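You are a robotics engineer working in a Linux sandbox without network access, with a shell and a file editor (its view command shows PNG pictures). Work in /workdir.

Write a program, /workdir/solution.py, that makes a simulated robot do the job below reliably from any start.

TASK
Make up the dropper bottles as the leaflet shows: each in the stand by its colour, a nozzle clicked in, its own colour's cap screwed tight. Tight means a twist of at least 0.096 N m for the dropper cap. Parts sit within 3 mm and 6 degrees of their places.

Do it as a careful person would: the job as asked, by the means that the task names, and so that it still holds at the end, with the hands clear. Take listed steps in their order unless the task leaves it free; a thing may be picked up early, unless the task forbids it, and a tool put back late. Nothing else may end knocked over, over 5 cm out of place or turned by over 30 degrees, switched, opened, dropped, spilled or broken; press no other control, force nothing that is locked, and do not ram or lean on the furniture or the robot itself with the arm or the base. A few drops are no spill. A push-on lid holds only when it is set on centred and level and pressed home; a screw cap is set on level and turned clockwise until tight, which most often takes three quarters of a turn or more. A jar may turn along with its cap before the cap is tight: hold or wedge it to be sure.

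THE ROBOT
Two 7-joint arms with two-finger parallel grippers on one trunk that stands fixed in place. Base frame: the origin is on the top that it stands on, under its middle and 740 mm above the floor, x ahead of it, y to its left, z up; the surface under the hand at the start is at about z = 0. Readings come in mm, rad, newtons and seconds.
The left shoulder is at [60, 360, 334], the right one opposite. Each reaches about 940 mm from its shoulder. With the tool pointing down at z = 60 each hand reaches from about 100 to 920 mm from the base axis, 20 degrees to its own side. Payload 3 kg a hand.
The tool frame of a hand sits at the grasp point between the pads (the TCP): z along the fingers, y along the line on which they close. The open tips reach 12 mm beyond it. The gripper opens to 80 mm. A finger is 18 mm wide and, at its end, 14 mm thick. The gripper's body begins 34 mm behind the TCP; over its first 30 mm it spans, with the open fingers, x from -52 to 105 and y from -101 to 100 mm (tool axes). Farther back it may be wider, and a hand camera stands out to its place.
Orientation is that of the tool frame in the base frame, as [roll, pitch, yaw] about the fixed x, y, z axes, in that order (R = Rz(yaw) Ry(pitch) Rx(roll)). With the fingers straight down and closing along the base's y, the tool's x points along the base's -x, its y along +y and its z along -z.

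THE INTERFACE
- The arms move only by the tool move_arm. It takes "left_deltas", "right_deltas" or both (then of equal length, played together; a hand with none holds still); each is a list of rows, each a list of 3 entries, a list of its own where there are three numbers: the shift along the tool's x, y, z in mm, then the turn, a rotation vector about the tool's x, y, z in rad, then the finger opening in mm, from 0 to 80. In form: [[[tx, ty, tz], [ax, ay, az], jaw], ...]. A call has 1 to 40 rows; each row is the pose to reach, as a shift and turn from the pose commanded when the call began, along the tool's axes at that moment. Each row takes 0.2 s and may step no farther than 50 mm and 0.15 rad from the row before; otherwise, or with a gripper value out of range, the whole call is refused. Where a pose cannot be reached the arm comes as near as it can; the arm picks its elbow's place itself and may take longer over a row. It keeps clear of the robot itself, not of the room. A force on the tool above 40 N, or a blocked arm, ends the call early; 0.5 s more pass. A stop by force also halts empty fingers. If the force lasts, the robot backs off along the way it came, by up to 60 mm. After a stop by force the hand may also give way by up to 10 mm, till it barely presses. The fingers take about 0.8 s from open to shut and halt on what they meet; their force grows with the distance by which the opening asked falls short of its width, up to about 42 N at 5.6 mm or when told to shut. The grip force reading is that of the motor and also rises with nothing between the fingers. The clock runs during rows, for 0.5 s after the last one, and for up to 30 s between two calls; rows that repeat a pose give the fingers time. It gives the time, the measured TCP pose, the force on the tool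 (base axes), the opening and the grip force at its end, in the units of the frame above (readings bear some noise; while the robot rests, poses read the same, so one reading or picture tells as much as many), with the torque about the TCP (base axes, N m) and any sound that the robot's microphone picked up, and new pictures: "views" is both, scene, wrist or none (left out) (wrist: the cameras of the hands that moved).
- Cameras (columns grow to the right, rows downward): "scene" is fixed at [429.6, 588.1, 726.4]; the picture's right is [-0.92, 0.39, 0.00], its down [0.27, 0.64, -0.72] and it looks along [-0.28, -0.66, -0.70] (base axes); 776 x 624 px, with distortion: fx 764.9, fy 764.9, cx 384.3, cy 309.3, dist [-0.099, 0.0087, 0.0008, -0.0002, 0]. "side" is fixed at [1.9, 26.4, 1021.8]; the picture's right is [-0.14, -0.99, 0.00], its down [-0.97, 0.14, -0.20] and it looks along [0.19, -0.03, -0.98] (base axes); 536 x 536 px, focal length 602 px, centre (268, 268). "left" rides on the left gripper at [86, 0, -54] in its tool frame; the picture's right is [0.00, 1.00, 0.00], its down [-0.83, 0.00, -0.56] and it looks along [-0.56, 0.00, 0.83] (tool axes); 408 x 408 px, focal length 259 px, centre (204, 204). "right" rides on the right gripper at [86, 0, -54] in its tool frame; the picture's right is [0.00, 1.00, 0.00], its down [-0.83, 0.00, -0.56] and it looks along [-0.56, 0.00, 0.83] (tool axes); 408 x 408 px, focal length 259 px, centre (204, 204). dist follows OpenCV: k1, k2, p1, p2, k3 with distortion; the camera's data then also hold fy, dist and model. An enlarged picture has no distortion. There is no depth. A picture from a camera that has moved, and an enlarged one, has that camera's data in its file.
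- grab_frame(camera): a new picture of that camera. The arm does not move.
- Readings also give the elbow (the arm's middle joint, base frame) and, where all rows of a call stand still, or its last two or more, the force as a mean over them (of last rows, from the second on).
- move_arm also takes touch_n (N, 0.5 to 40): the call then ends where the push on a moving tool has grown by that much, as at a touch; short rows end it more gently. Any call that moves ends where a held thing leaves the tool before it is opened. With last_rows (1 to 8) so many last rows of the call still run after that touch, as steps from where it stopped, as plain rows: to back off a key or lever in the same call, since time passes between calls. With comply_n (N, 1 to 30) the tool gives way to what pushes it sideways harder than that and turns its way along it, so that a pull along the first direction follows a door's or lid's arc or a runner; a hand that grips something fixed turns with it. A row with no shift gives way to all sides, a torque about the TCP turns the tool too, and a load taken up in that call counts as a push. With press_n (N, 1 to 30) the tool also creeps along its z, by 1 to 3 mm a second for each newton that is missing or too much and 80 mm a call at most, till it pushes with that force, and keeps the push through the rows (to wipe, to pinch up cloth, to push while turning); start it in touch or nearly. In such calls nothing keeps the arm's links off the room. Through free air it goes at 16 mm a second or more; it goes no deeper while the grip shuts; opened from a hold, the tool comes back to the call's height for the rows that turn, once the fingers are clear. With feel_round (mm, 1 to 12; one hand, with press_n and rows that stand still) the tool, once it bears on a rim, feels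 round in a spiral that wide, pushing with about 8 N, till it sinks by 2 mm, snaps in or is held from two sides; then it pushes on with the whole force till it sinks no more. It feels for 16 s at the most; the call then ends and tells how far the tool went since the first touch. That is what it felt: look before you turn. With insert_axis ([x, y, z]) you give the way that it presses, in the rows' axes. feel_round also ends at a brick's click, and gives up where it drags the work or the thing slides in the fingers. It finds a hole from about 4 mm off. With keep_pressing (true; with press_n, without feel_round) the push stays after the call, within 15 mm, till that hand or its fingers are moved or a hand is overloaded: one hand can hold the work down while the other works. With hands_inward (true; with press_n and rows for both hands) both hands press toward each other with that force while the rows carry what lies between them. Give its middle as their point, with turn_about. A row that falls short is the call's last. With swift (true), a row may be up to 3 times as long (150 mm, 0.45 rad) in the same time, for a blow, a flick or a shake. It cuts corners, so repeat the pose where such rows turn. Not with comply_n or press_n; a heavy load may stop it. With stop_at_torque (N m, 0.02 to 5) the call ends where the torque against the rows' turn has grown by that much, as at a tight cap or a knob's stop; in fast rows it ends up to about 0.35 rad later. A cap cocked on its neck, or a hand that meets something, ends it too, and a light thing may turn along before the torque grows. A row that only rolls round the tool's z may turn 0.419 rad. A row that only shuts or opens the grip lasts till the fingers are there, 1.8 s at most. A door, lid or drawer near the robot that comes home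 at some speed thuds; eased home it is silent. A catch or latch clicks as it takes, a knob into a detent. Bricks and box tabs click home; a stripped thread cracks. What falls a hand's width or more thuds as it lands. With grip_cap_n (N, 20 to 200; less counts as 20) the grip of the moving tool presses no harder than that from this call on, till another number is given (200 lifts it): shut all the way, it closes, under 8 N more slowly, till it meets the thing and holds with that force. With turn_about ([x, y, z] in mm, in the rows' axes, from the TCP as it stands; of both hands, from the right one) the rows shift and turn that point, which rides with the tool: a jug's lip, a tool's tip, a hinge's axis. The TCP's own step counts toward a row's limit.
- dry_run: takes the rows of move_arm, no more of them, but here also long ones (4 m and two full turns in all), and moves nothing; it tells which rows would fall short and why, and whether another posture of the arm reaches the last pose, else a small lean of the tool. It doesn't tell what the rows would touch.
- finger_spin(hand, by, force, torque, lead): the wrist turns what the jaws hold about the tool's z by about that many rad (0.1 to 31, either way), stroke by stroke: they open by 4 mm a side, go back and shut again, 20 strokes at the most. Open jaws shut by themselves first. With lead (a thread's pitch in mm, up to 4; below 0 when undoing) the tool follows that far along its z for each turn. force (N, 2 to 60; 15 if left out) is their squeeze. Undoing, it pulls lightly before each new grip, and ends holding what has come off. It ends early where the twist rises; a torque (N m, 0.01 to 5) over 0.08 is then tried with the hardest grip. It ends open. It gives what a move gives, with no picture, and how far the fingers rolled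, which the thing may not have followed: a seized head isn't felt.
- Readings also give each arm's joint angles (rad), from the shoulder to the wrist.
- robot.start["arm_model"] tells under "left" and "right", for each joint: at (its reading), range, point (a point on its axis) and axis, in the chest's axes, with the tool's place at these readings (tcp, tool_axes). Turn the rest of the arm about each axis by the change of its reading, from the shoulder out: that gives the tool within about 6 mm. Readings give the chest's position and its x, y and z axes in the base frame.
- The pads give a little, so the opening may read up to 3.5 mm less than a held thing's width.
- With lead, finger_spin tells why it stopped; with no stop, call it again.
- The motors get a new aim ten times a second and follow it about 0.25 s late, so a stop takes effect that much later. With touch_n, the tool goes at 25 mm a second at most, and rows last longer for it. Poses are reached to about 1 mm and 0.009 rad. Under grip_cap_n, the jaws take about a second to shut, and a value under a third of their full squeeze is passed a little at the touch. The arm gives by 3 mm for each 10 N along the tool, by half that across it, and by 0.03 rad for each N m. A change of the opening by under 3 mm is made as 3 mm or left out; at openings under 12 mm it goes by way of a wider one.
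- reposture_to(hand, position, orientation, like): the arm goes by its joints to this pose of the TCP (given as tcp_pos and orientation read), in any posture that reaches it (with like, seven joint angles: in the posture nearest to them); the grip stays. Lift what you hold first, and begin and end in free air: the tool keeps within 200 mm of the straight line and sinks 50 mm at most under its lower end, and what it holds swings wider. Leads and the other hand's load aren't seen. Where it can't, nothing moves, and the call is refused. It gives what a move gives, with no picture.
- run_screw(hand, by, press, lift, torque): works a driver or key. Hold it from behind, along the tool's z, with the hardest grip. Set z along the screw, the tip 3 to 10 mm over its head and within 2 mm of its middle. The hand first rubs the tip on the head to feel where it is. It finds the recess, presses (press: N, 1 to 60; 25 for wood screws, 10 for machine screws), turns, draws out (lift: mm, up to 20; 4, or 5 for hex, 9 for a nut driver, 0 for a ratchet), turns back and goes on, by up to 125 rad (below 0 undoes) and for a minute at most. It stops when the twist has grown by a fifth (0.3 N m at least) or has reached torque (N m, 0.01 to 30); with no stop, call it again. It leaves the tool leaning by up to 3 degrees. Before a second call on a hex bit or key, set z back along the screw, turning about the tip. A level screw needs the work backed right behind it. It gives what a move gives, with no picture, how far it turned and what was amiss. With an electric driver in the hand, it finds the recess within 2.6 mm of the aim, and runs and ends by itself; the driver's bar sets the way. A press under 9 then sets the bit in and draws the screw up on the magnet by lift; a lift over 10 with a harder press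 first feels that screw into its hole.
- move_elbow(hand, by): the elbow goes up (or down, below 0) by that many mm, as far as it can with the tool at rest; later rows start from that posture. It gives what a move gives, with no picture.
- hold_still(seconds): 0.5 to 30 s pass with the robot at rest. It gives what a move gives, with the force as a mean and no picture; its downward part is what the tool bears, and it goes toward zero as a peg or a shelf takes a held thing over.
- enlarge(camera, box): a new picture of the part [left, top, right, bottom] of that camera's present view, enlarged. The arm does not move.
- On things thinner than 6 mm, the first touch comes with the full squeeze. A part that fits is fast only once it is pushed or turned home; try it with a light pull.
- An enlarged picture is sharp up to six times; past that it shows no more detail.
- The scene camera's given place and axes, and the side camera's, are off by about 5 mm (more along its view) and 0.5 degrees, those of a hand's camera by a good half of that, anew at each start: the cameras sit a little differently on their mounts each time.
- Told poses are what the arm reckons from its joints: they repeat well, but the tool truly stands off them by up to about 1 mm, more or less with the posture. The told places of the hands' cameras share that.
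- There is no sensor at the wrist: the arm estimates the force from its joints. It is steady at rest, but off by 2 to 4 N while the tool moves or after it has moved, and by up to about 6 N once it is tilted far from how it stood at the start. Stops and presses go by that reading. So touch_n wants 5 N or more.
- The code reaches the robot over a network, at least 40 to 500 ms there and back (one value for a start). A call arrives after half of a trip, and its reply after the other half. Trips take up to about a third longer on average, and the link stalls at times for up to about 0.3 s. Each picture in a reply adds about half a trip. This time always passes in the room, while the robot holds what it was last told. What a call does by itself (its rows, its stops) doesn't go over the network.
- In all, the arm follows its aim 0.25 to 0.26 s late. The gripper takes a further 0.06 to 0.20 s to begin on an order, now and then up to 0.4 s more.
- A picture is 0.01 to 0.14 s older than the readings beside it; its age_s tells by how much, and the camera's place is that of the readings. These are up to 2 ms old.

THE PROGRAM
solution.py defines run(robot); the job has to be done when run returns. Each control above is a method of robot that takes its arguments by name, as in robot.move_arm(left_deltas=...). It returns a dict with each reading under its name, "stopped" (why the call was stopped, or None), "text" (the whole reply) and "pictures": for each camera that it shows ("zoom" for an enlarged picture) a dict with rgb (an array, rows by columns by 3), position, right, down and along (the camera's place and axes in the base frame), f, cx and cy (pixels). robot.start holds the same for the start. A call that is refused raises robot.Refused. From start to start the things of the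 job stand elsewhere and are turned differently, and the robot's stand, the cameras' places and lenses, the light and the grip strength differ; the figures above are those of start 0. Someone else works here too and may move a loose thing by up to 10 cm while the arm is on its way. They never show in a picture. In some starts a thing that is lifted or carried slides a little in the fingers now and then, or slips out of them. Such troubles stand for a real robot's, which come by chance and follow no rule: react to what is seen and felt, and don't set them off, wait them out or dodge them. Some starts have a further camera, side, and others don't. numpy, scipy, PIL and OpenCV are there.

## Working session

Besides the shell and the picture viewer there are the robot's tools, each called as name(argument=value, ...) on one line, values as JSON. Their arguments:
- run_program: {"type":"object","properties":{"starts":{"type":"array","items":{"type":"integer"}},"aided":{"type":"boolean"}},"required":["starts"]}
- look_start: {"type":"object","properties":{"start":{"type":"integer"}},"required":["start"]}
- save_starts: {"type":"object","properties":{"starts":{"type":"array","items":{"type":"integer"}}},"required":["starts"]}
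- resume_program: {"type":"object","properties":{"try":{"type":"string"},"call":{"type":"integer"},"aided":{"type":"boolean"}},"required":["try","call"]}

Start 0 reads:
t: 0.0
left_tcp_pos: [547.7, 116.4, 299.4]
left_orientation: [-3.142, 0.0, 3.142]
left_contact_force: [0.0, 0.0, 0.0]
left_moment: [0.0, 0.0, 0.0]
left_grip_width: 80.0
left_grasp_force: 0.1
left_joint angles: [0.38, 0.026, 0.084, 2.126, -0.002, 0.991, 0.466]
left_elbow: [141.0, 320.1, 647.8]
right_tcp_pos: [523.1, -345.9, 306.9]
right_orientation: [-3.142, 0.0, -3.142]
right_contact_force: [0.0, 0.0, 0.0]
right_moment: [0.0, 0.0, 0.0]
right_grip_width: 80.0
right_grasp_force: 0.1
right_joint angles: [0.017, -0.222, 0.012, 2.388, 0.003, 0.977, 0.028]
right_elbow: [71.0, -358.8, 660.0]
chest position: [0.0, 0.1, 333.9]
chest axes: [[1.0, 0.0004, 0.0], [-0.0004, 1.0, 0.0], [0.0, 0.0, 1.0]]
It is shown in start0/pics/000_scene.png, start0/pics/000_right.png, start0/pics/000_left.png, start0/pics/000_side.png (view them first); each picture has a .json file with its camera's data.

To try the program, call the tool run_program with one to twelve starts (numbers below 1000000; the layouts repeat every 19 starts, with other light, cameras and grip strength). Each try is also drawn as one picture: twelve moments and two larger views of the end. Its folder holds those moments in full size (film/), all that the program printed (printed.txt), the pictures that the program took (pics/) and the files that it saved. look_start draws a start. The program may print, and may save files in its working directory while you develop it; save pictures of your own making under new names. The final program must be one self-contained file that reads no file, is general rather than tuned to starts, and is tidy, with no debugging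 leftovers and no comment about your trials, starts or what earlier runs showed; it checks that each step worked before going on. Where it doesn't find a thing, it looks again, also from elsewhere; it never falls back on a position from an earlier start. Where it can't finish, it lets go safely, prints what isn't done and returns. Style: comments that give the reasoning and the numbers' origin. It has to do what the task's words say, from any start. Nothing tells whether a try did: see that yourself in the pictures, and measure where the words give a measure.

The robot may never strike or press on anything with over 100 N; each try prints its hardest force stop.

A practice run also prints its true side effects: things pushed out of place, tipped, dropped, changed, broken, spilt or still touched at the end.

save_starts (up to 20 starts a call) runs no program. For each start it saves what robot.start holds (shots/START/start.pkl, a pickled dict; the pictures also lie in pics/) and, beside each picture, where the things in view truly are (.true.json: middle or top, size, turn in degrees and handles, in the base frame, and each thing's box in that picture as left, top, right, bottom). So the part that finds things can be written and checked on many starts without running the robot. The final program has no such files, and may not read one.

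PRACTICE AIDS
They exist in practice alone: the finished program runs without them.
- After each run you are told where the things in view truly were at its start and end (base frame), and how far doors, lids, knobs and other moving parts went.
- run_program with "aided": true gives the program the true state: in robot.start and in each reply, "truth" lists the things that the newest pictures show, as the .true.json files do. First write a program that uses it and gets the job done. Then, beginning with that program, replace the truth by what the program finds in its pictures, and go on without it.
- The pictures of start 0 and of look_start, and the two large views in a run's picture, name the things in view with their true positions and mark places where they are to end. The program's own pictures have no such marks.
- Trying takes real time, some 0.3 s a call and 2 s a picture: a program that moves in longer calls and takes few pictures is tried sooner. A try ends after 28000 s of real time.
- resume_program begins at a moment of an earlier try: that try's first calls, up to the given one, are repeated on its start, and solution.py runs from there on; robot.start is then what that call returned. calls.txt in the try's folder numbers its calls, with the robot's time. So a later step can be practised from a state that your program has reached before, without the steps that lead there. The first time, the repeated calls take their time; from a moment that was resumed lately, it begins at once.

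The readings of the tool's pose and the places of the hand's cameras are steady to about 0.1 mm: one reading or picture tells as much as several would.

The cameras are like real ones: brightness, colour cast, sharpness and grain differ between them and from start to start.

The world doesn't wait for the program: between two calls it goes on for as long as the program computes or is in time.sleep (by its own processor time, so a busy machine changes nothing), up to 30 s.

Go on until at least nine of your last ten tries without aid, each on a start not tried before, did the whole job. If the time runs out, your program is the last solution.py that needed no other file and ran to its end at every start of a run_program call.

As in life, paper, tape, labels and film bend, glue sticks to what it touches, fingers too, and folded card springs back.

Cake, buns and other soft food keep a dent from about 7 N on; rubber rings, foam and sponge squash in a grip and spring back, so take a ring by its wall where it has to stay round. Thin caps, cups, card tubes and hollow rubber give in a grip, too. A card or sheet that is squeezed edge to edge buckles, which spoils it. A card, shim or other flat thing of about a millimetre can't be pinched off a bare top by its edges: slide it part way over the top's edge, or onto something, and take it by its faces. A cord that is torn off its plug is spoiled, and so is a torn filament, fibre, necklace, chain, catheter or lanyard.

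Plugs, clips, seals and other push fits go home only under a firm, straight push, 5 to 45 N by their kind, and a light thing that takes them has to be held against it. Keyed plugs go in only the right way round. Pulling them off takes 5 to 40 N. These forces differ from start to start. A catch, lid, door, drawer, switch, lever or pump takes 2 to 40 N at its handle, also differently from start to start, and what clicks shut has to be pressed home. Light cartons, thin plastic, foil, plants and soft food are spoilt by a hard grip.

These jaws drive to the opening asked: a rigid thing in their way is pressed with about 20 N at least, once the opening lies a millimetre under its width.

```bash
cd /workdir; ls -laR . | head -60; cat start0/pics/*.json; nproc; free -g; python3 -V; pip list 2>/dev/null
```

```text
.:
total 16
drwxr-xr-x  4 agent agent 4096 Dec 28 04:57 .
drwxr-xr-x 22 root  root  4096 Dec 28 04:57 ..
drwxr-xr-x  2 agent agent 4096 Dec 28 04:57 pics
drwxr-xr-x  3 agent agent 4096 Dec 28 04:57 start0

./pics:
total 8
drwxr-xr-x 2 agent agent 4096 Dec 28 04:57 .
drwxr-xr-x 4 agent agent 4096 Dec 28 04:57 ..

./start0:
total 12
drwxr-xr-x 3 agent agent 4096 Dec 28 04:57 .
drwxr-xr-x 4 agent agent 4096 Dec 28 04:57 ..
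drwxr-xr-x 2 agent agent 4096 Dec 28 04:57 pics

./start0/pics:
total 1692
drwxr-xr-x 2 agent agent   4096 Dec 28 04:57 .
drwxr-xr-x 3 agent agent   4096 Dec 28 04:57 ..
-rw-r--r-- 1 agent agent    192 Jan  1  1970 000_left.json
-rw-r--r-- 1 agent agent 221257 Jan  1  1970 000_left.png
-rw-r--r-- 1 agent agent    192 Jan  1  1970 000_right.json
-rw-r--r-- 1 agent agent 229792 Jan  1  1970 000_right.png
-rw-r--r-- 1 agent agent    272 Jan  1  1970 000_scene.json
-rw-r--r-- 1 agent agent 759689 Jan  1  1970 000_scene.png
-rw-r--r-- 1 agent agent    191 Jan  1  1970 000_side.json
-rw-r--r-- 1 agent agent 484976 Jan  1  1970 000_side.png
{"position": [461.8, 116.5, 353.3], "right": [0.0002, 1.0, 0.0009], "down": [0.8271, -0.0007, 0.5622], "along": [0.5622, 0.0007, -0.8271], "f": 258.8, "cx": 204.0, "cy": 204.0, "age_s": 0.041}{"position": [437.6, -346.5, 361.1], "right": [0.0003, 1.0, 0.001], "down": [0.8267, -0.0008, 0.5626], "along": [0.5626, 0.0006, -0.8267], "f": 258.8, "cx": 204.0, "cy": 204.0, "age_s": 0.033}{"position": [429.6, 588.1, 726.4], "right": [-0.9203, 0.3913, 0.0], "down": [0.272, 0.6398, -0.7188], "along": [-0.2813, -0.6615, -0.6952], "f": 764.9, "cx": 384.3, "cy": 309.3, "fy": 764.9, "dist": [-0.099, 0.0087, 0.0008, -0.0002, 0], "model": "radial", "age_s": 0.069}{"position": [1.9, 26.4, 1021.8], "right": [-0.143, -0.9897, 0.0], "down": [-0.9705, 0.1403, -0.196], "along": [0.1939, -0.028, -0.9806], "f": 601.8, "cx": 268.0, "cy": 268.0, "age_s": 0.048}2
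               total        used        free      shared  buff/cache   available
Mem:               3           0           3           0           0           3
Swap:              0           0           0
Python 3.13.15
```

View /workdir/start0/pics/000_scene.png

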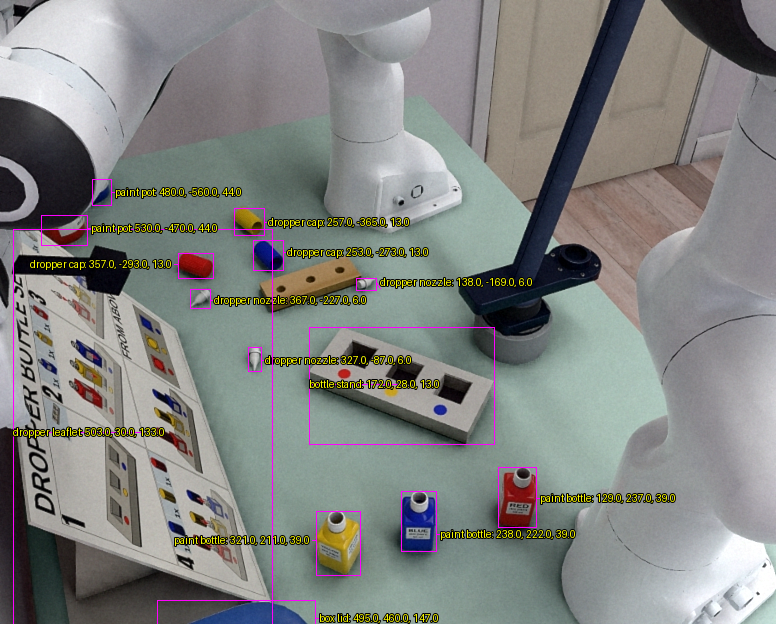

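View /workdir/start0/pics/000_right.png

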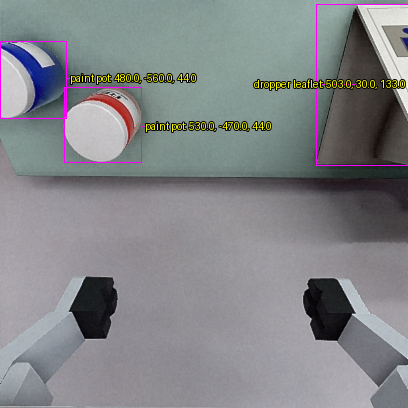

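View /workdir/start0/pics/000_left.png

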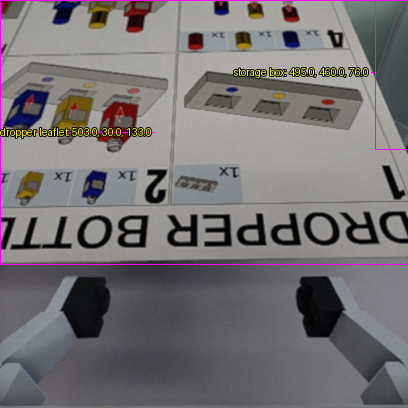

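View /workdir/start0/pics/000_side.png

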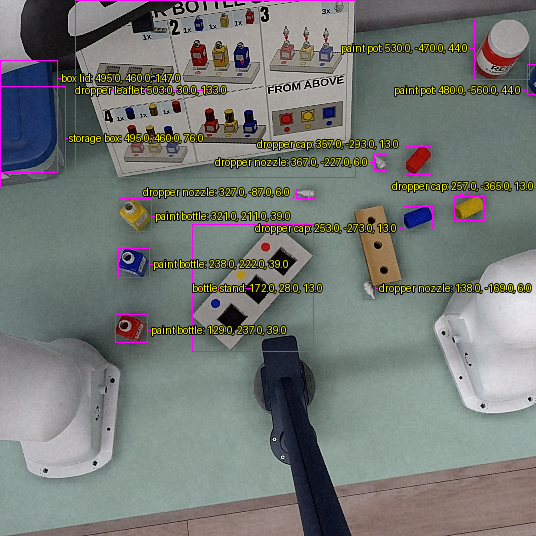

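save_starts(starts=[0,1,2,3,4,5,6,7,8,9,10,11,12,13,14,15,16,17,18])

```text
shots/0: start.pkl, pics/000_scene.true.json, pics/000_right.true.json, pics/000_left.true.json, pics/000_side.true.json
shots/1: start.pkl, pics/000_scene.true.json, pics/000_right.true.json, pics/000_left.true.json, pics/000_side.true.json
shots/2: start.pkl, pics/000_scene.true.json, pics/000_right.true.json, pics/000_left.true.json, pics/000_side.true.json
shots/3: start.pkl, pics/000_scene.true.json, pics/000_right.true.json, pics/000_left.true.json, pics/000_side.true.json
shots/4: start.pkl, pics/000_scene.true.json, pics/000_right.true.json, pics/000_left.true.json, pics/000_side.true.json
shots/5: start.pkl, pics/000_scene.true.json, pics/000_right.true.json, pics/000_left.true.json, pics/000_side.true.json
shots/6: start.pkl, pics/000_scene.true.json, pics/000_right.true.json, pics/000_left.true.json, pics/000_side.true.json
shots/7: start.pkl, pics/000_scene.true.json, pics/000_right.true.json, pics/000_left.true.json, pics/000_side.true.json
shots/8: start.pkl, pics/000_scene.true.json, pics/000_right.true.json, pics/000_left.true.json, pics/000_side.true.json
shots/9: start.pkl, pics/000_scene.true.json, pics/000_right.true.json, pics/000_left.true.json, pics/000_side.true.json
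shots/10: start.pkl, pics/000_scene.true.json, pics/000_right.true.json, pics/000_left.true.json, pics/000_side.true.json
shots/11: start.pkl, pics/000_scene.true.json, pics/000_right.true.json, pics/000_left.true.json, pics/000_side.true.json
shots/12: start.pkl, pics/000_scene.true.json, pics/000_right.true.json, pics/000_left.true.json, pics/000_side.true.json
shots/13: start.pkl, pics/000_scene.true.json, pics/000_right.true.json, pics/000_left.true.json, pics/000_side.true.json
shots/14: start.pkl, pics/000_scene.true.json, pics/000_right.true.json, pics/000_left.true.json, pics/000_side.true.json
shots/15: start.pkl, pics/000_scene.true.json, pics/000_right.true.json, pics/000_left.true.json, pics/000_side.true.json
shots/16: start.pkl, pics/000_scene.true.json, pics/000_right.true.json, pics/000_left.true.json, pics/000_side.true.json
shots/17: start.pkl, pics/000_scene.true.json, pics/000_right.true.json, pics/000_left.true.json, pics/000_side.true.json
shots/18: start.pkl, pics/000_scene.true.json, pics/000_right.true.json, pics/000_left.true.json, pics/000_side.true.json
```

```bash
cd /workdir; ls shots/0 shots/0/pics shots/1/pics; cat shots/0/pics/000_scene.true.json; echo; cat shots/0/pics/000_side.true.json; python3 -c "
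import pickle
d=pickle.load(open('shots/0/start.pkl','rb'))
for k,v in d.items():
    if k=='pictures':
        for c,p in v.items(): print(c,{a:(b if a!='rgb' else b.shape) for a,b in p.items()})
    else: print(k,v)
import cv2, scipy, numpy, PIL
print(cv2.__version__, scipy.__version__, numpy.__version__, PIL.__version__)
"; python3 -c "import matplotlib" ; python3 -c "import mujoco"; python3 -c "import torch"; python3 -c "import sklearn"
```

```text
shots/0:
pics
start.pkl

shots/0/pics:
000_left.json
000_left.png
000_left.true.json
000_right.json
000_right.png
000_right.true.json
000_scene.json
000_scene.png
000_scene.true.json
000_side.json
000_side.png
000_side.true.json

shots/1/pics:
000_left.json
000_left.png
000_left.true.json
000_right.json
000_right.png
000_right.true.json
000_scene.json
000_scene.png
000_scene.true.json
000_side.json
000_side.png
000_side.true.json
{"time_s": 0.0, "things": [{"name": "bottle stand", "centre": [172.0, 28.0, 13.0], "size": [210.0, 86.0, 26.0], "yaw": 131.0, "tilt": 0, "foot_top_z": [0.0, 26.0], "box": [309, 327, 494, 444]}, {"name": "paint bottle", "centre": [129.0, 237.0, 39.0], "size": [34.0, 34.0, 78.0], "yaw": 61.0, "tilt": 0, "foot_top_z": [0.0, 78.0], "box": [498, 467, 536, 527]}, {"name": "paint bottle", "centre": [321.0, 211.0, 39.0], "size": [34.0, 34.0, 78.0], "yaw": 42.0, "tilt": 0, "foot_top_z": [0.0, 78.0], "box": [316, 511, 360, 575]}, {"name": "paint bottle", "centre": [238.0, 222.0, 39.0], "size": [34.0, 34.0, 78.0], "yaw": -115.0, "tilt": 0, "foot_top_z": [0.0, 78.0], "box": [401, 491, 436, 551]}, {"name": "dropper nozzle", "centre": [138.0, -169.0, 6.0], "size": [17.0, 17.0, 33.0], "yaw": 164.0, "tilt": 104, "foot_top_z": [-7.0, 20.0], "box": [356, 278, 376, 290]}, {"name": "dropper cap", "centre": [357.0, -293.0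, 13.0], "size": [26.0, 26.0, 43.0], "yaw": -48.0, "tilt": 90, "foot_top_z": [0.0, 26.0], "box": [178, 253, 213, 278]}, {"name": "dropper nozzle", "centre": [327.0, -87.0, 6.0], "size": [17.0, 17.0, 33.0], "yaw": 26.0, "tilt": 105, "foot_top_z": [-8.0, 20.0], "box": [248, 347, 261, 371]}, {"name": "dropper cap", "centre": [257.0, -365.0, 13.0], "size": [26.0, 26.0, 43.0], "yaw": 110.0, "tilt": 90, "foot_top_z": [0.0, 26.0], "box": [234, 208, 264, 235]}, {"name": "dropper nozzle", "centre": [367.0, -227.0, 6.0], "size": [17.0, 17.0, 33.0], "yaw": -22.0, "tilt": 105, "foot_top_z": [-8.0, 20.0], "box": [190, 289, 210, 308]}, {"name": "dropper cap", "centre": [253.0, -273.0, 13.0], "size": [26.0, 26.0, 43.0], "yaw": 103.0, "tilt": 90, "foot_top_z": [0.0, 26.0], "box": [253, 240, 283, 270]}, {"name": "dropper leaflet", "centre": [503.0, 30.0, 133.0], "size": [420.0, 193.0, 265.0], "yaw": -89.0, "tilt": 0, "foot_top_z": [0.0, 265.0], "box": [13, 229, 272, 637]}, {"name": "paint pot", "centre": [530.0, -470.0, 44.0], "size": [68.0, 68.0, 88.0], "yaw": -93.0, "tilt": 0, "foot_top_z": [0.0, 88.0], "box": [41, 215, 87, 245]}, {"name": "paint pot", "centre": [480.0, -560.0, 44.0], "size": [68.0, 68.0, 88.0], "yaw": -66.0, "tilt": 0, "foot_top_z": [0.0, 88.0], "box": [92, 179, 111, 205]}, {"name": "box lid", "centre": [495.0, 460.0, 147.0], "size": [320.0, 220.0, 24.0], "yaw": -90.0, "tilt": 0, "foot_top_z": [136.0, 159.0], "box": [157, 600, 315, 637]}, {"name": "storage box", "centre": [495.0, 460.0, 76.0], "size": [311.0, 211.0, 152.0], "yaw": -90.0, "tilt": 0, "foot_top_z": [0.0, 152.0]}]}
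{"time_s": 0.0, "things": [{"name": "bottle stand", "centre": [172.0, 28.0, 13.0], "size": [210.0, 86.0, 26.0], "yaw": 131.0, "tilt": 0, "foot_top_z": [0.0, 26.0], "box": [192, 224, 313, 351]}, {"name": "paint bottle", "centre": [129.0, 237.0, 39.0], "size": [34.0, 34.0, 78.0], "yaw": 61.0, "tilt": 0, "foot_top_z": [0.0, 78.0], "box": [115, 314, 147, 342]}, {"name": "paint bottle", "centre": [321.0, 211.0, 39.0], "size": [34.0, 34.0, 78.0], "yaw": 42.0, "tilt": 0, "foot_top_z": [0.0, 78.0], "box": [119, 198, 151, 231]}, {"name": "paint bottle", "centre": [238.0, 222.0, 39.0], "size": [34.0, 34.0, 78.0], "yaw": -115.0, "tilt": 0, "foot_top_z": [0.0, 78.0], "box": [118, 248, 149, 277]}, {"name": "dropper nozzle", "centre": [138.0, -169.0, 6.0], "size": [17.0, 17.0, 33.0], "yaw": 164.0, "tilt": 104, "foot_top_z": [-7.0, 20.0], "box": [363, 281, 375, 299]}, {"name": "dropper cap", "centre": [357.0, -293.0, 13.0], "size": [26.0, 26.0, 43.0], "yaw": -48.0, "tilt": 90, "foot_top_z": [0.0, 26.0], "box": [405, 146, 431, 174]}, {"name": "dropper nozzle", "centre": [327.0, -87.0, 6.0], "size": [17.0, 17.0, 33.0], "yaw": 26.0, "tilt": 105, "foot_top_z": [-8.0, 20.0], "box": [296, 189, 315, 198]}, {"name": "dropper cap", "centre": [257.0, -365.0, 13.0], "size": [26.0, 26.0, 43.0], "yaw": 110.0, "tilt": 90, "foot_top_z": [0.0, 26.0], "box": [454, 196, 484, 220]}, {"name": "dropper nozzle", "centre": [367.0, -227.0, 6.0], "size": [17.0, 17.0, 33.0], "yaw": -22.0, "tilt": 105, "foot_top_z": [-8.0, 20.0], "box": [374, 154, 387, 170]}, {"name": "dropper cap", "centre": [253.0, -273.0, 13.0], "size": [26.0, 26.0, 43.0], "yaw": 103.0, "tilt": 90, "foot_top_z": [0.0, 26.0], "box": [403, 206, 432, 229]}, {"name": "dropper leaflet", "centre": [503.0, 30.0, 133.0], "size": [420.0, 193.0, 265.0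], "yaw": -89.0, "tilt": 0, "foot_top_z": [0.0, 265.0], "box": [75, 0, 355, 177]}, {"name": "paint pot", "centre": [530.0, -470.0, 44.0], "size": [68.0, 68.0, 88.0], "yaw": -93.0, "tilt": 0, "foot_top_z": [0.0, 88.0], "box": [474, 19, 529, 79]}, {"name": "paint pot", "centre": [480.0, -560.0, 44.0], "size": [68.0, 68.0, 88.0], "yaw": -66.0, "tilt": 0, "foot_top_z": [0.0, 88.0], "box": [527, 64, 536, 94]}, {"name": "box lid", "centre": [495.0, 460.0, 147.0], "size": [320.0, 220.0, 24.0], "yaw": -90.0, "tilt": 0, "foot_top_z": [136.0, 159.0], "box": [0, 60, 57, 172]}, {"name": "storage box", "centre": [495.0, 460.0, 76.0], "size": [311.0, 211.0, 152.0], "yaw": -90.0, "tilt": 0, "foot_top_z": [0.0, 152.0], "box": [0, 86, 65, 187]}]}stopped None
text t: 0.0
left_tcp_pos: [547.7, 116.4, 299.4]
left_orientation: [-3.142, 0.0, 3.142]
left_contact_force: [0.0, 0.0, 0.0]
left_moment: [0.0, 0.0, 0.0]
left_grip_width: 80.0
left_grasp_force: 0.1
left_joint angles: [0.38, 0.026, 0.084, 2.126, -0.002, 0.991, 0.466]
left_elbow: [141.0, 320.1, 647.8]
right_tcp_pos: [523.1, -345.9, 306.9]
right_orientation: [-3.142, 0.0, -3.142]
right_contact_force: [0.0, 0.0, 0.0]
right_moment: [0.0, 0.0, 0.0]
right_grip_width: 80.0
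right_grasp_force: 0.1
right_joint angles: [0.017, -0.222, 0.012, 2.388, 0.003, 0.977, 0.028]
right_elbow: [71.0, -358.8, 660.0]
chest position: [0.0, 0.1, 333.9]
chest axes: [[1.0, 0.0004, 0.0], [-0.0004, 1.0, 0.0], [0.0, 0.0, 1.0]]
t 0.0
left_tcp_pos [547.7, 116.4, 299.4]
left_orientation [-3.142, 0.0, 3.142]
left_contact_force [0.0, 0.0, 0.0]
left_moment [0.0, 0.0, 0.0]
left_grip_width 80.0
left_grasp_force 0.1
left_joint angles [0.38, 0.026, 0.084, 2.126, -0.002, 0.991, 0.466]
left_elbow [141.0, 320.1, 647.8]
right_tcp_pos [523.1, -345.9, 306.9]
right_orientation [-3.142, 0.0, -3.142]
right_contact_force [0.0, 0.0, 0.0]
right_moment [0.0, 0.0, 0.0]
right_grip_width 80.0
right_grasp_force 0.1
right_joint angles [0.017, -0.222, 0.012, 2.388, 0.003, 0.977, 0.028]
right_elbow [71.0, -358.8, 660.0]
chest position [0.0, 0.1, 333.9]
chest axes [[1.0, 0.0004, 0.0], [-0.0004, 1.0, 0.0], [0.0, 0.0, 1.0]]
scene {'position': array([429.6, 588.1, 726.4]), 'right': array([-0.9203,  0.3913,  0.    ]), 'down': array([ 0.272 ,  0.6398, -0.7188]), 'along': array([-0.2813, -0.6615, -0.6952]), 'f': 764.9, 'cx': 384.3, 'cy': 309.3, 'fy': 764.9, 'dist': array([-0.099 ,  0.0087,  0.0008, -0.0002,  0.    ]), 'model': 'radial', 'age_s': 0.069, 'rgb': (624, 776, 3)}
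right {'position': array([ 437.6, -346.5,  361.1]), 'right': array([3.e-04, 1.e+00, 1.e-03]), 'down': array([ 8.267e-01, -8.000e-04,  5.626e-01]), 'along': array([ 5.626e-01,  6.000e-04, -8.267e-01]), 'f': 258.8, 'cx': 204.0, 'cy': 204.0, 'age_s': 0.033, 'rgb': (408, 408, 3)}
left {'position': array([461.8, 116.5, 353.3]), 'right': array([2.e-04, 1.e+00, 9.e-04]), 'down': array([ 8.271e-01, -7.000e-04,  5.622e-01]), 'along': array([ 5.622e-01,  7.000e-04, -8.271e-01]), 'f': 258.8, 'cx': 204.0, 'cy': 204.0, 'age_s': 0.041, 'rgb': (408, 408, 3)}
side {'position': array([   1.9,   26.4, 1021.8]), 'right': array([-0.143 , -0.9897,  0.    ]), 'down': array([-0.9705,  0.1403, -0.196 ]), 'along': array([ 0.1939, -0.028 , -0.9806]), 'f': 601.8, 'cx': 268.0, 'cy': 268.0, 'age_s': 0.048, 'rgb': (536, 536, 3)}
arm_model {'left': {'at': [0.37996, 0.02601, 0.08412, 2.12511, -0.00262, 0.991, 0.46565], 'range': [[-2.86234, 2.86234], [-1.72788, 1.72788], [-2.86234, 2.86234], [0.10472, 3.03687], [-2.86234, 2.86234], [-0.57596, 3.12414], [-3.64774, 2.07694]], 'point': [[60.0, 360.0, 0.0], [60.0, 360.0, 0.0], [67.7, 356.9, 315.9], [141.4, 320.0, 313.8], [468.9, 155.7, 172.2], [468.9, 155.7, 172.2], [547.4, 116.2, 65.2]], 'axis': [[0.0, 0.0, -1.0], [0.371, 0.9287, 0.0], [-0.0242, 0.0097, -0.9997], [0.4477, 0.8942, -0.0022], [-0.7473, 0.3755, 0.5483], [0.4489, 0.8936, -0.0001], [0.0004, -0.0001, 1.0]], 'slides': [False, False, False, False, False, False, False], 'tcp': [547.4, 116.2, -34.8], 'tool_axes': [[-1.0, -0.0001, 0.0004], [-0.0001, 1.0, 0.0001], [-0.0004, 0.0001, -1.0]]}, 'right': {'at': [0.01815, -0.22218, 0.01152, 2.38674, 0.00314, 0.97669, 0.02723], 'range': [[-2.86234, 2.86234], [-1.72788, 1.72788], [-2.86234, 2.86234], [0.10472, 3.03687], [-2.86234, 2.86234], [-0.57596, 3.12414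], [-3.64774, 2.07694]], 'point': [[60.0, -360.0, 0.0], [60.0, -360.0, 0.0], [-9.6, -361.3, 308.3], [70.8, -358.9, 326.4], [435.1, -348.5, 179.9], [435.1, -348.5, 179.9], [523.1, -346.1, 72.9]], 'axis': [[0.0, 0.0, 1.0], [-0.0181, 0.9998, 0.0], [-0.2203, -0.004, 0.9754], [-0.0293, 0.9996, -0.0025], [0.8285, 0.0229, -0.5596], [-0.0276, 0.9996, 0.0], [0.0001, 0.0, -1.0]], 'slides': [False, False, False, False, False, False, False], 'tcp': [523.1, -346.1, -27.1], 'tool_axes': [[-1.0, -0.0003, -0.0001], [-0.0003, 1.0, 0.0], [0.0001, 0.0, -1.0]]}}
4.12.0 1.16.1 2.3.5 12.3.0Traceback (most recent call last):
  File "<string>", line 1, in <module>
    import matplotlib
ModuleNotFoundError: No module named 'matplotlib'
Traceback (most recent call last):
  File "<string>", line 1, in <module>
    import torch
ModuleNotFoundError: No module named 'torch'
Traceback (most recent call last):
  File "<string>", line 1, in <module>
    import sklearn
ModuleNotFoundError: No module named 'sklearn'
```

```bash
cd /workdir; cat > show_starts.py <<'E'
import pickle,json,numpy as np,cv2,glob,sys
ims=[]
for s in range(19):
    d=pickle.load(open(f'shots/{s}/start.pkl','rb'))
    print('==',s,list(d['pictures']),d['left_tcp_pos'],d['right_tcp_pos'],d['chest position'],d['pictures']['scene']['position'],d['pictures']['scene']['f'],d['pictures']['scene']['rgb'].shape, d['pictures']['left']['f'], d['pictures']['left']['rgb'].shape, d['pictures']['left'].get('dist'))
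    seen=set()
    for f in glob.glob(f'shots/{s}/pics/*.true.json'):
        for t in json.load(open(f))['things']:
            k=(t['name'],tuple(t['centre']),tuple(t['size']),t['yaw'],t['tilt'])
            seen.add(k)
    for k in sorted(seen): print('  ',k)
E
python3 show_starts.py | head -150
```

```text
== 0 ['scene', 'right', 'left', 'side'] [547.7, 116.4, 299.4] [523.1, -345.9, 306.9] [0.0, 0.1, 333.9] [429.6 588.1 726.4] 764.9 (624, 776, 3) 258.8 (408, 408, 3) None
   ('bottle stand', (172.0, 28.0, 13.0), (210.0, 86.0, 26.0), 131.0, 0)
   ('box lid', (495.0, 460.0, 147.0), (320.0, 220.0, 24.0), -90.0, 0)
   ('dropper cap', (253.0, -273.0, 13.0), (26.0, 26.0, 43.0), 103.0, 90)
   ('dropper cap', (257.0, -365.0, 13.0), (26.0, 26.0, 43.0), 110.0, 90)
   ('dropper cap', (357.0, -293.0, 13.0), (26.0, 26.0, 43.0), -48.0, 90)
   ('dropper leaflet', (503.0, 30.0, 133.0), (420.0, 193.0, 265.0), -89.0, 0)
   ('dropper nozzle', (138.0, -169.0, 6.0), (17.0, 17.0, 33.0), 164.0, 104)
   ('dropper nozzle', (327.0, -87.0, 6.0), (17.0, 17.0, 33.0), 26.0, 105)
   ('dropper nozzle', (367.0, -227.0, 6.0), (17.0, 17.0, 33.0), -22.0, 105)
   ('paint bottle', (129.0, 237.0, 39.0), (34.0, 34.0, 78.0), 61.0, 0)
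   ('paint bottle', (238.0, 222.0, 39.0), (34.0, 34.0, 78.0), -115.0, 0)
   ('paint bottle', (321.0, 211.0, 39.0), (34.0, 34.0, 78.0), 42.0, 0)
   ('paint pot', (480.0, -560.0, 44.0), (68.0, 68.0, 88.0), -66.0, 0)
   ('paint pot', (530.0, -470.0, 44.0), (68.0, 68.0, 88.0), -93.0, 0)
   ('storage box', (495.0, 460.0, 76.0), (311.0, 211.0, 152.0), -90.0, 0)
== 1 ['scene', 'right', 'left', 'side'] [566.2, 146.8, 330.8] [472.7, -309.8, 332.1] [0.1, 0.0, 334.1] [ 183.2 -811.4  599.4] 705.7 (624, 776, 3) 258.8 (408, 408, 3) None
   ('bottle stand', (350.0, 29.0, 13.0), (210.0, 86.0, 26.0), 48.0, 0)
   ('box lid', (595.0, 460.0, 147.0), (320.0, 220.0, 24.0), -90.0, 0)
   ('dropper cap', (141.0, -183.0, 13.0), (26.0, 26.0, 43.0), 129.0, 90)
   ('dropper cap', (222.0, -266.0, 13.0), (26.0, 26.0, 43.0), -81.0, 90)
   ('dropper cap', (411.0, -350.0, 13.0), (26.0, 26.0, 43.0), -57.0, 90)
   ('dropper leaflet', (587.0, -85.0, 133.0), (420.0, 193.0, 265.0), -85.0, 0)
   ('dropper nozzle', (203.0, -149.0, 6.0), (17.0, 17.0, 33.0), -25.0, 105)
   ('dropper nozzle', (296.0, -118.0, 6.0), (17.0, 17.0, 33.0), -177.0, 105)
   ('dropper nozzle', (413.0, -217.0, 6.0), (17.0, 17.0, 33.0), 133.0, 105)
   ('nozzle holder', (330.0, -175.0, 8.0), (50.0, 135.0, 16.0), -90.0, 0)
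   ('paint bottle', (121.0, 53.0, 39.0), (34.0, 34.0, 78.0), 84.0, 0)
   ('paint bottle', (245.0, 188.0, 39.0), (34.0, 34.0, 78.0), -118.0, 0)
   ('paint bottle', (421.0, 212.0, 39.0), (34.0, 34.0, 78.0), 36.0, 0)
   ('paint pot', (580.0, -560.0, 44.0), (68.0, 68.0, 88.0), -66.0, 0)
   ('paint pot', (630.0, -470.0, 44.0), (68.0, 68.0, 88.0), -93.0, 0)
   ('storage box', (595.0, 460.0, 76.0), (311.0, 211.0, 152.0), -90.0, 0)
== 2 ['scene', 'right', 'left', 'side'] [604.6, 184.9, 267.7] [616.7, -301.8, 315.8] [0.0, 0.0, 333.9] [359.7 597.7 833.9] 695.0 (624, 776, 3) 258.8 (408, 408, 3) None
   ('bottle stand', (368.0, 42.0, 13.0), (210.0, 86.0, 26.0), -118.0, 0)
   ('box lid', (595.0, 460.0, 147.0), (320.0, 220.0, 24.0), -90.0, 0)
   ('dropper cap', (215.0, -213.0, 13.0), (26.0, 26.0, 43.0), -67.0, 90)
   ('dropper cap', (274.0, -299.0, 13.0), (26.0, 26.0, 43.0), 141.0, 90)
   ('dropper cap', (386.0, -292.0, 13.0), (26.0, 26.0, 43.0), 40.0, 90)
   ('dropper leaflet', (599.0, 19.0, 133.0), (420.0, 193.0, 265.0), -86.0, 0)
   ('dropper nozzle', (148.0, -57.0, 6.0), (17.0, 17.0, 33.0), -152.0, 104)
   ('dropper nozzle', (343.0, -211.0, 6.0), (17.0, 17.0, 33.0), -112.0, 105)
   ('dropper nozzle', (431.0, -164.0, 6.0), (17.0, 17.0, 33.0), -180.0, 104)
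   ('nozzle holder', (330.0, -175.0, 8.0), (50.0, 135.0, 16.0), -90.0, 0)
   ('paint bottle', (234.0, 31.0, 39.0), (34.0, 34.0, 78.0), 86.0, 0)
   ('paint bottle', (329.0, 236.0, 39.0), (34.0, 34.0, 78.0), -64.0, 0)
   ('paint bottle', (436.0, 192.0, 39.0), (34.0, 34.0, 78.0), 87.0, 0)
   ('paint pot', (580.0, -560.0, 44.0), (68.0, 68.0, 88.0), -66.0, 0)
   ('paint pot', (630.0, -470.0, 44.0), (68.0, 68.0, 88.0), -93.0, 0)
   ('storage box', (595.0, 460.0, 76.0), (311.0, 211.0, 152.0), -90.0, 0)
== 3 ['scene', 'right', 'left', 'side'] [571.3, 143.0, 294.0] [501.2, -331.7, 306.7] [0.2, 0.1, 333.9] [-102.1   -2.2  884.4] 427.8 (624, 776, 3) 258.8 (408, 408, 3) None
   ('bottle stand', (311.0, 5.0, 13.0), (210.0, 86.0, 26.0), -90.0, 0)
   ('box lid', (595.0, 460.0, 147.0), (320.0, 220.0, 24.0), -90.0, 0)
   ('dropper cap', (190.0, -295.0, 13.0), (26.0, 26.0, 43.0), -9.0, 90)
   ('dropper cap', (271.0, -319.0, 13.0), (26.0, 26.0, 43.0), 173.0, 90)
   ('dropper cap', (401.0, -243.0, 13.0), (26.0, 26.0, 43.0), 9.0, 90)
   ('dropper leaflet', (549.0, -19.0, 133.0), (420.0, 193.0, 265.0), -89.0, 0)
   ('dropper nozzle', (210.0, -149.0, 6.0), (17.0, 17.0, 33.0), 144.0, 104)
   ('dropper nozzle', (285.0, -220.0, 6.0), (17.0, 17.0, 33.0), 165.0, 105)
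   ('dropper nozzle', (414.0, 11.0, 6.0), (17.0, 17.0, 33.0), 45.0, 105)
   ('nozzle holder', (330.0, -175.0, 8.0), (50.0, 135.0, 16.0), -90.0, 0)
   ('paint bottle', (96.0, 80.0, 39.0), (34.0, 34.0, 78.0), -172.0, 0)
   ('paint bottle', (205.0, 67.0, 39.0), (34.0, 34.0, 78.0), 20.0, 0)
   ('paint bottle', (276.0, 207.0, 39.0), (34.0, 34.0, 78.0), 44.0, 0)
   ('paint pot', (580.0, -560.0, 44.0), (68.0, 68.0, 88.0), -66.0, 0)
   ('paint pot', (630.0, -470.0, 44.0), (68.0, 68.0, 88.0), -93.0, 0)
   ('storage box', (595.0, 460.0, 76.0), (311.0, 211.0, 152.0), -90.0, 0)
== 4 ['scene', 'right', 'left', 'side'] [546.9, 116.2, 324.0] [540.1, -288.4, 336.3] [0.1, -0.1, 334.1] [ 242.3 -653.   787.9] 729.7 (624, 776, 3) 258.8 (408, 408, 3) None
   ('bottle stand', (305.0, 58.0, 13.0), (210.0, 86.0, 26.0), -19.0, 0)
   ('box lid', (545.0, 510.0, 147.0), (320.0, 220.0, 24.0), -90.0, 0)
   ('dropper cap', (85.0, -122.0, 13.0), (26.0, 26.0, 43.0), 138.0, 90)
   ('dropper cap', (301.0, -230.0, 13.0), (26.0, 26.0, 43.0), -138.0, 90)
   ('dropper cap', (386.0, -271.0, 13.0), (26.0, 26.0, 43.0), -54.0, 90)
   ('dropper leaflet', (536.0, 71.0, 133.0), (420.0, 193.0, 265.0), -90.0, 0)
   ('dropper nozzle', (199.0, -96.0, 13.0), (17.0, 17.0, 33.0), -147.0, 59)
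   ('dropper nozzle', (244.0, -180.0, 6.0), (17.0, 17.0, 33.0), -2.0, 105)
   ('dropper nozzle', (410.0, -192.0, 6.0), (17.0, 17.0, 33.0), -61.0, 105)
   ('paint bottle', (145.0, 209.0, 39.0), (34.0, 34.0, 78.0), -179.0, 0)
   ('paint bottle', (245.0, 205.0, 39.0), (34.0, 34.0, 78.0), -113.0, 0)
   ('paint bottle', (375.0, 171.0, 39.0), (34.0, 34.0, 78.0), 7.0, 0)
   ('paint pot', (530.0, -510.0, 44.0), (68.0, 68.0, 88.0), -66.0, 0)
   ('paint pot', (580.0, -420.0, 44.0), (68.0, 68.0, 88.0), -93.0, 0)
== 5 ['scene', 'right', 'left', 'side'] [563.7, 354.1, 315.9] [575.0, -97.3, 349.5] [0.1, 0.0, 333.9] [ 68.1 734.7 730.5] 666.1 (624, 776, 3) 258.8 (408, 408, 3) None
   ('bottle stand', (312.0, 102.0, 13.0), (210.0, 86.0, 26.0), -110.0, 0)
   ('box lid', (595.0, 560.0, 147.0), (320.0, 220.0, 24.0), -90.0, 0)
   ('dropper cap', (198.0, -162.0, 13.0), (26.0, 26.0, 43.0), -42.0, 90)
   ('dropper cap', (218.0, -246.0, 13.0), (26.0, 26.0, 43.0), -20.0, 90)
   ('dropper cap', (487.0, -127.0, 13.0), (26.0, 26.0, 43.0), -151.0, 90)
   ('dropper leaflet', (561.0, 140.0, 133.0), (420.0, 193.0, 265.0), -93.0, 0)
   ('dropper nozzle', (208.0, 63.0, 6.0), (17.0, 17.0, 33.0), 69.0, 104)
   ('dropper nozzle', (387.0, -156.0, 6.0), (17.0, 17.0, 33.0), 128.0, 104)
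   ('dropper nozzle', (427.0, -47.0, 6.0), (17.0, 17.0, 33.0), 16.0, 105)
   ('nozzle holder', (337.0, -98.0, 8.0), (50.0, 135.0, 16.0), -94.0, 0)
   ('paint bottle', (188.0, 270.0, 39.0), (34.0, 34.0, 78.0), 148.0, 0)
   ('paint bottle', (249.0, 344.0, 39.0), (34.0, 34.0, 78.0), -15.0, 0)
   ('paint bottle', (328.0, 301.0, 39.0), (34.0, 34.0, 78.0), 72.0, 0)
   ('paint pot', (630.0, -370.0, 44.0), (68.0, 68.0, 88.0), -93.0, 0)
   ('storage box', (595.0, 560.0, 76.0), (311.0, 211.0, 152.0), -90.0, 0)
== 6 ['scene', 'right', 'left', 'side'] [607.4, 172.0, 293.5] [599.3, -302.6, 315.3] [-0.0, -0.1, 334.2] [ 241.6 -732.4  697. ] 713.7 (624, 776, 3) 258.8 (408, 408, 3) None
   ('bottle stand', (257.0, 11.0, 13.0), (210.0, 86.0, 26.0), -154.0, 0)
   ('box lid', (595.0, 460.0, 147.0), (320.0, 220.0, 24.0), -90.0, 0)
   ('dropper cap', (206.0, -234.0, 13.0), (26.0, 26.0, 43.0), 48.0, 90)
   ('dropper cap', (378.0, -305.0, 13.0), (26.0, 26.0, 43.0), -96.0, 90)
   ('dropper cap', (488.0, -328.0, 13.0), (26.0, 26.0, 43.0), 4.0, 90)
   ('dropper leaflet', (609.0, 6.0, 133.0), (420.0, 193.0, 265.0), -88.0, 0)
   ('dropper nozzle', (417.0, 10.0, 6.0), (17.0, 17.0, 33.0), 158.0, 105)
   ('dropper nozzle', (456.0, -127.0, 6.0), (17.0, 17.0, 33.0), -50.0, 105)
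   ('dropper nozzle', (476.0, -268.0, 6.0), (17.0, 17.0, 33.0), -62.0, 104)
   ('nozzle holder', (330.0, -175.0, 8.0), (50.0, 135.0, 16.0), -90.0, 0)
   ('paint bottle', (90.0, 156.0, 39.0), (34.0, 34.0, 78.0), -97.0, 0)
   ('paint bottle', (287.0, 207.0, 39.0), (34.0, 34.0, 78.0), 149.0, 0)
   ('paint bottle', (446.0, 189.0, 39.0), (34.0, 34.0, 78.0), -82.0, 0)
   ('paint pot', (580.0, -560.0, 44.0), (68.0, 68.0, 88.0), -66.0, 0)
   ('paint pot', (630.0, -470.0, 44.0), (68.0, 68.0, 88.0), -93.0, 0)
   ('storage box', (595.0, 460.0, 76.0), (311.0, 211.0, 152.0), -90.0, 0)
== 7 ['scene', 'right', 'left', 'side'] [679.1, 169.6, 351.1] [554.3, -320.4, 299.5] [-0.1, 0.1, 334.0] [407.5 606.6 832.1] 764.9 (624, 776, 3) 258.8 (408, 408, 3) None
   ('bottle stand', (291.0, 14.0, 13.0), (210.0, 86.0, 26.0), 177.0, 0)
   ('box lid', (595.0, 460.0, 147.0), (320.0, 220.0, 24.0), -90.0, 0)
   ('dropper cap', (233.0, -269.0, 13.0), (26.0, 26.0, 43.0), -67.0, 90)
   ('dropper cap', (247.0, -203.0, 13.0), (26.0, 26.0, 43.0), 78.0, 90)
   ('dropper cap', (373.0, -278.0, 13.0), (26.0, 26.0, 43.0), 129.0, 90)
   ('dropper leaflet', (566.0, 70.0, 133.0), (420.0, 193.0, 265.0), -87.0, 0)
   ('dropper nozzle', (123.0, -116.0, 6.0), (17.0, 17.0, 33.0), 164.0, 104)
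   ('dropper nozzle', (250.0, -136.0, 6.0), (17.0, 17.0, 33.0), -109.0, 105)
   ('dropper nozzle', (437.0, -191.0, 26.0), (17.0, 17.0, 33.0), -83.0, 0)
   ('nozzle holder', (393.0, -196.0, 8.0), (50.0, 135.0, 16.0), -83.0, 0)
   ('paint bottle', (232.0, 210.0, 39.0), (34.0, 34.0, 78.0), -87.0, 0)
   ('paint bottle', (341.0, 150.0, 39.0), (34.0, 34.0, 78.0), -157.0, 0)
   ('paint bottle', (403.0, 207.0, 39.0), (34.0, 34.0, 78.0), -21.0, 0)
   ('paint pot', (580.0, -560.0, 44.0), (68.0, 68.0, 88.0), -66.0, 0)
   ('paint pot', (630.0, -470.0, 44.0), (68.0, 68.0, 88.0), -93.0, 0)
   ('storage box', (595.0, 460.0, 76.0), (311.0, 211.0, 152.0), -90.0, 0)
== 8 ['scene', 'right', 'left', 'side'] [643.0, 268.3, 325.3] [499.9, -243.1, 257.4] [-0.1, -0.2, 334.2] [  76.  -630.9  723.2] 714.6 (624, 776, 3) 258.8 (408, 408, 3) None
   ('bottle stand', (308.0, 86.0, 13.0), (210.0, 86.0, 26.0), -114.0, 0)
   ('box lid', (595.0, 560.0, 147.0), (320.0, 220.0, 24.0), -90.0, 0)
   ('dropper cap', (180.0, -154.0, 13.0), (26.0, 26.0, 43.0), -73.0, 90)
   ('dropper cap', (391.0, -204.0, 13.0), (26.0, 26.0, 43.0), -80.0, 90)
   ('dropper cap', (547.0, -246.0, 13.0), (26.0, 26.0, 43.0), 102.0, 90)
   ('dropper leaflet', (592.0, 145.0, 133.0), (420.0, 193.0, 265.0), -85.0, 0)
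   ('dropper nozzle', (281.0, -77.0, 26.0), (17.0, 17.0, 33.0), -86.0, 0)
   ('dropper nozzle', (285.0, -229.0, 6.0), (17.0, 17.0, 33.0), -44.0, 104)
   ('dropper nozzle', (355.0, -53.0, 6.0), (17.0, 17.0, 33.0), 23.0, 106)
   ('nozzle holder', (281.0, -77.0, 8.0), (50.0, 135.0, 16.0), -86.0, 0)
   ('paint bottle', (171.0, 193.0, 39.0), (34.0, 34.0, 78.0), -74.0, 0)
   ('paint bottle', (272.0, 264.0, 39.0), (34.0, 34.0, 78.0), -114.0, 0)
   ('paint bottle', (406.0, 269.0, 39.0), (34.0, 34.0, 78.0), 73.0, 0)
   ('paint pot', (580.0, -460.0, 44.0), (68.0, 68.0, 88.0), -66.0, 0)
   ('paint pot', (630.0, -370.0, 44.0), (68.0, 68.0, 88.0), -93.0, 0)
   ('storage box', (595.0, 560.0, 76.0), (311.0, 211.0, 152.0), -90.0, 0)
== 9 ['scene', 'right', 'left', 'side'] [635.5, 259.1, 291.9] [522.8, -337.7, 279.5] [-0.0, 0.1, 334.0] [271.9 744.8 643.6] 658.2 (624, 776, 3) 258.8 (408, 408, 3) NoneTraceback (most recent call last):
  File "/workdir/show_starts.py", line 11, in <module>
    for k in sorted(seen): print('  ',k)
                           ~~~~~^^^^^^^^
BrokenPipeError: [Errno 32] Broken pipe
```

```bash
cd /workdir; mkdir -p v; python3 -c "
import cv2,numpy as np
for g,ss in enumerate([range(1,7),range(7,13),range(13,19)]):
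    ims=[cv2.resize(cv2.imread(f'shots/{s}/pics/000_scene.png'),(660,530),interpolation=cv2.INTER_AREA) for s in ss]
    cv2.imwrite(f'v/scene{g}.png',np.vstack([np.hstack(ims[:3]),np.hstack(ims[3:])]))
"
```

```text
(no output)
```

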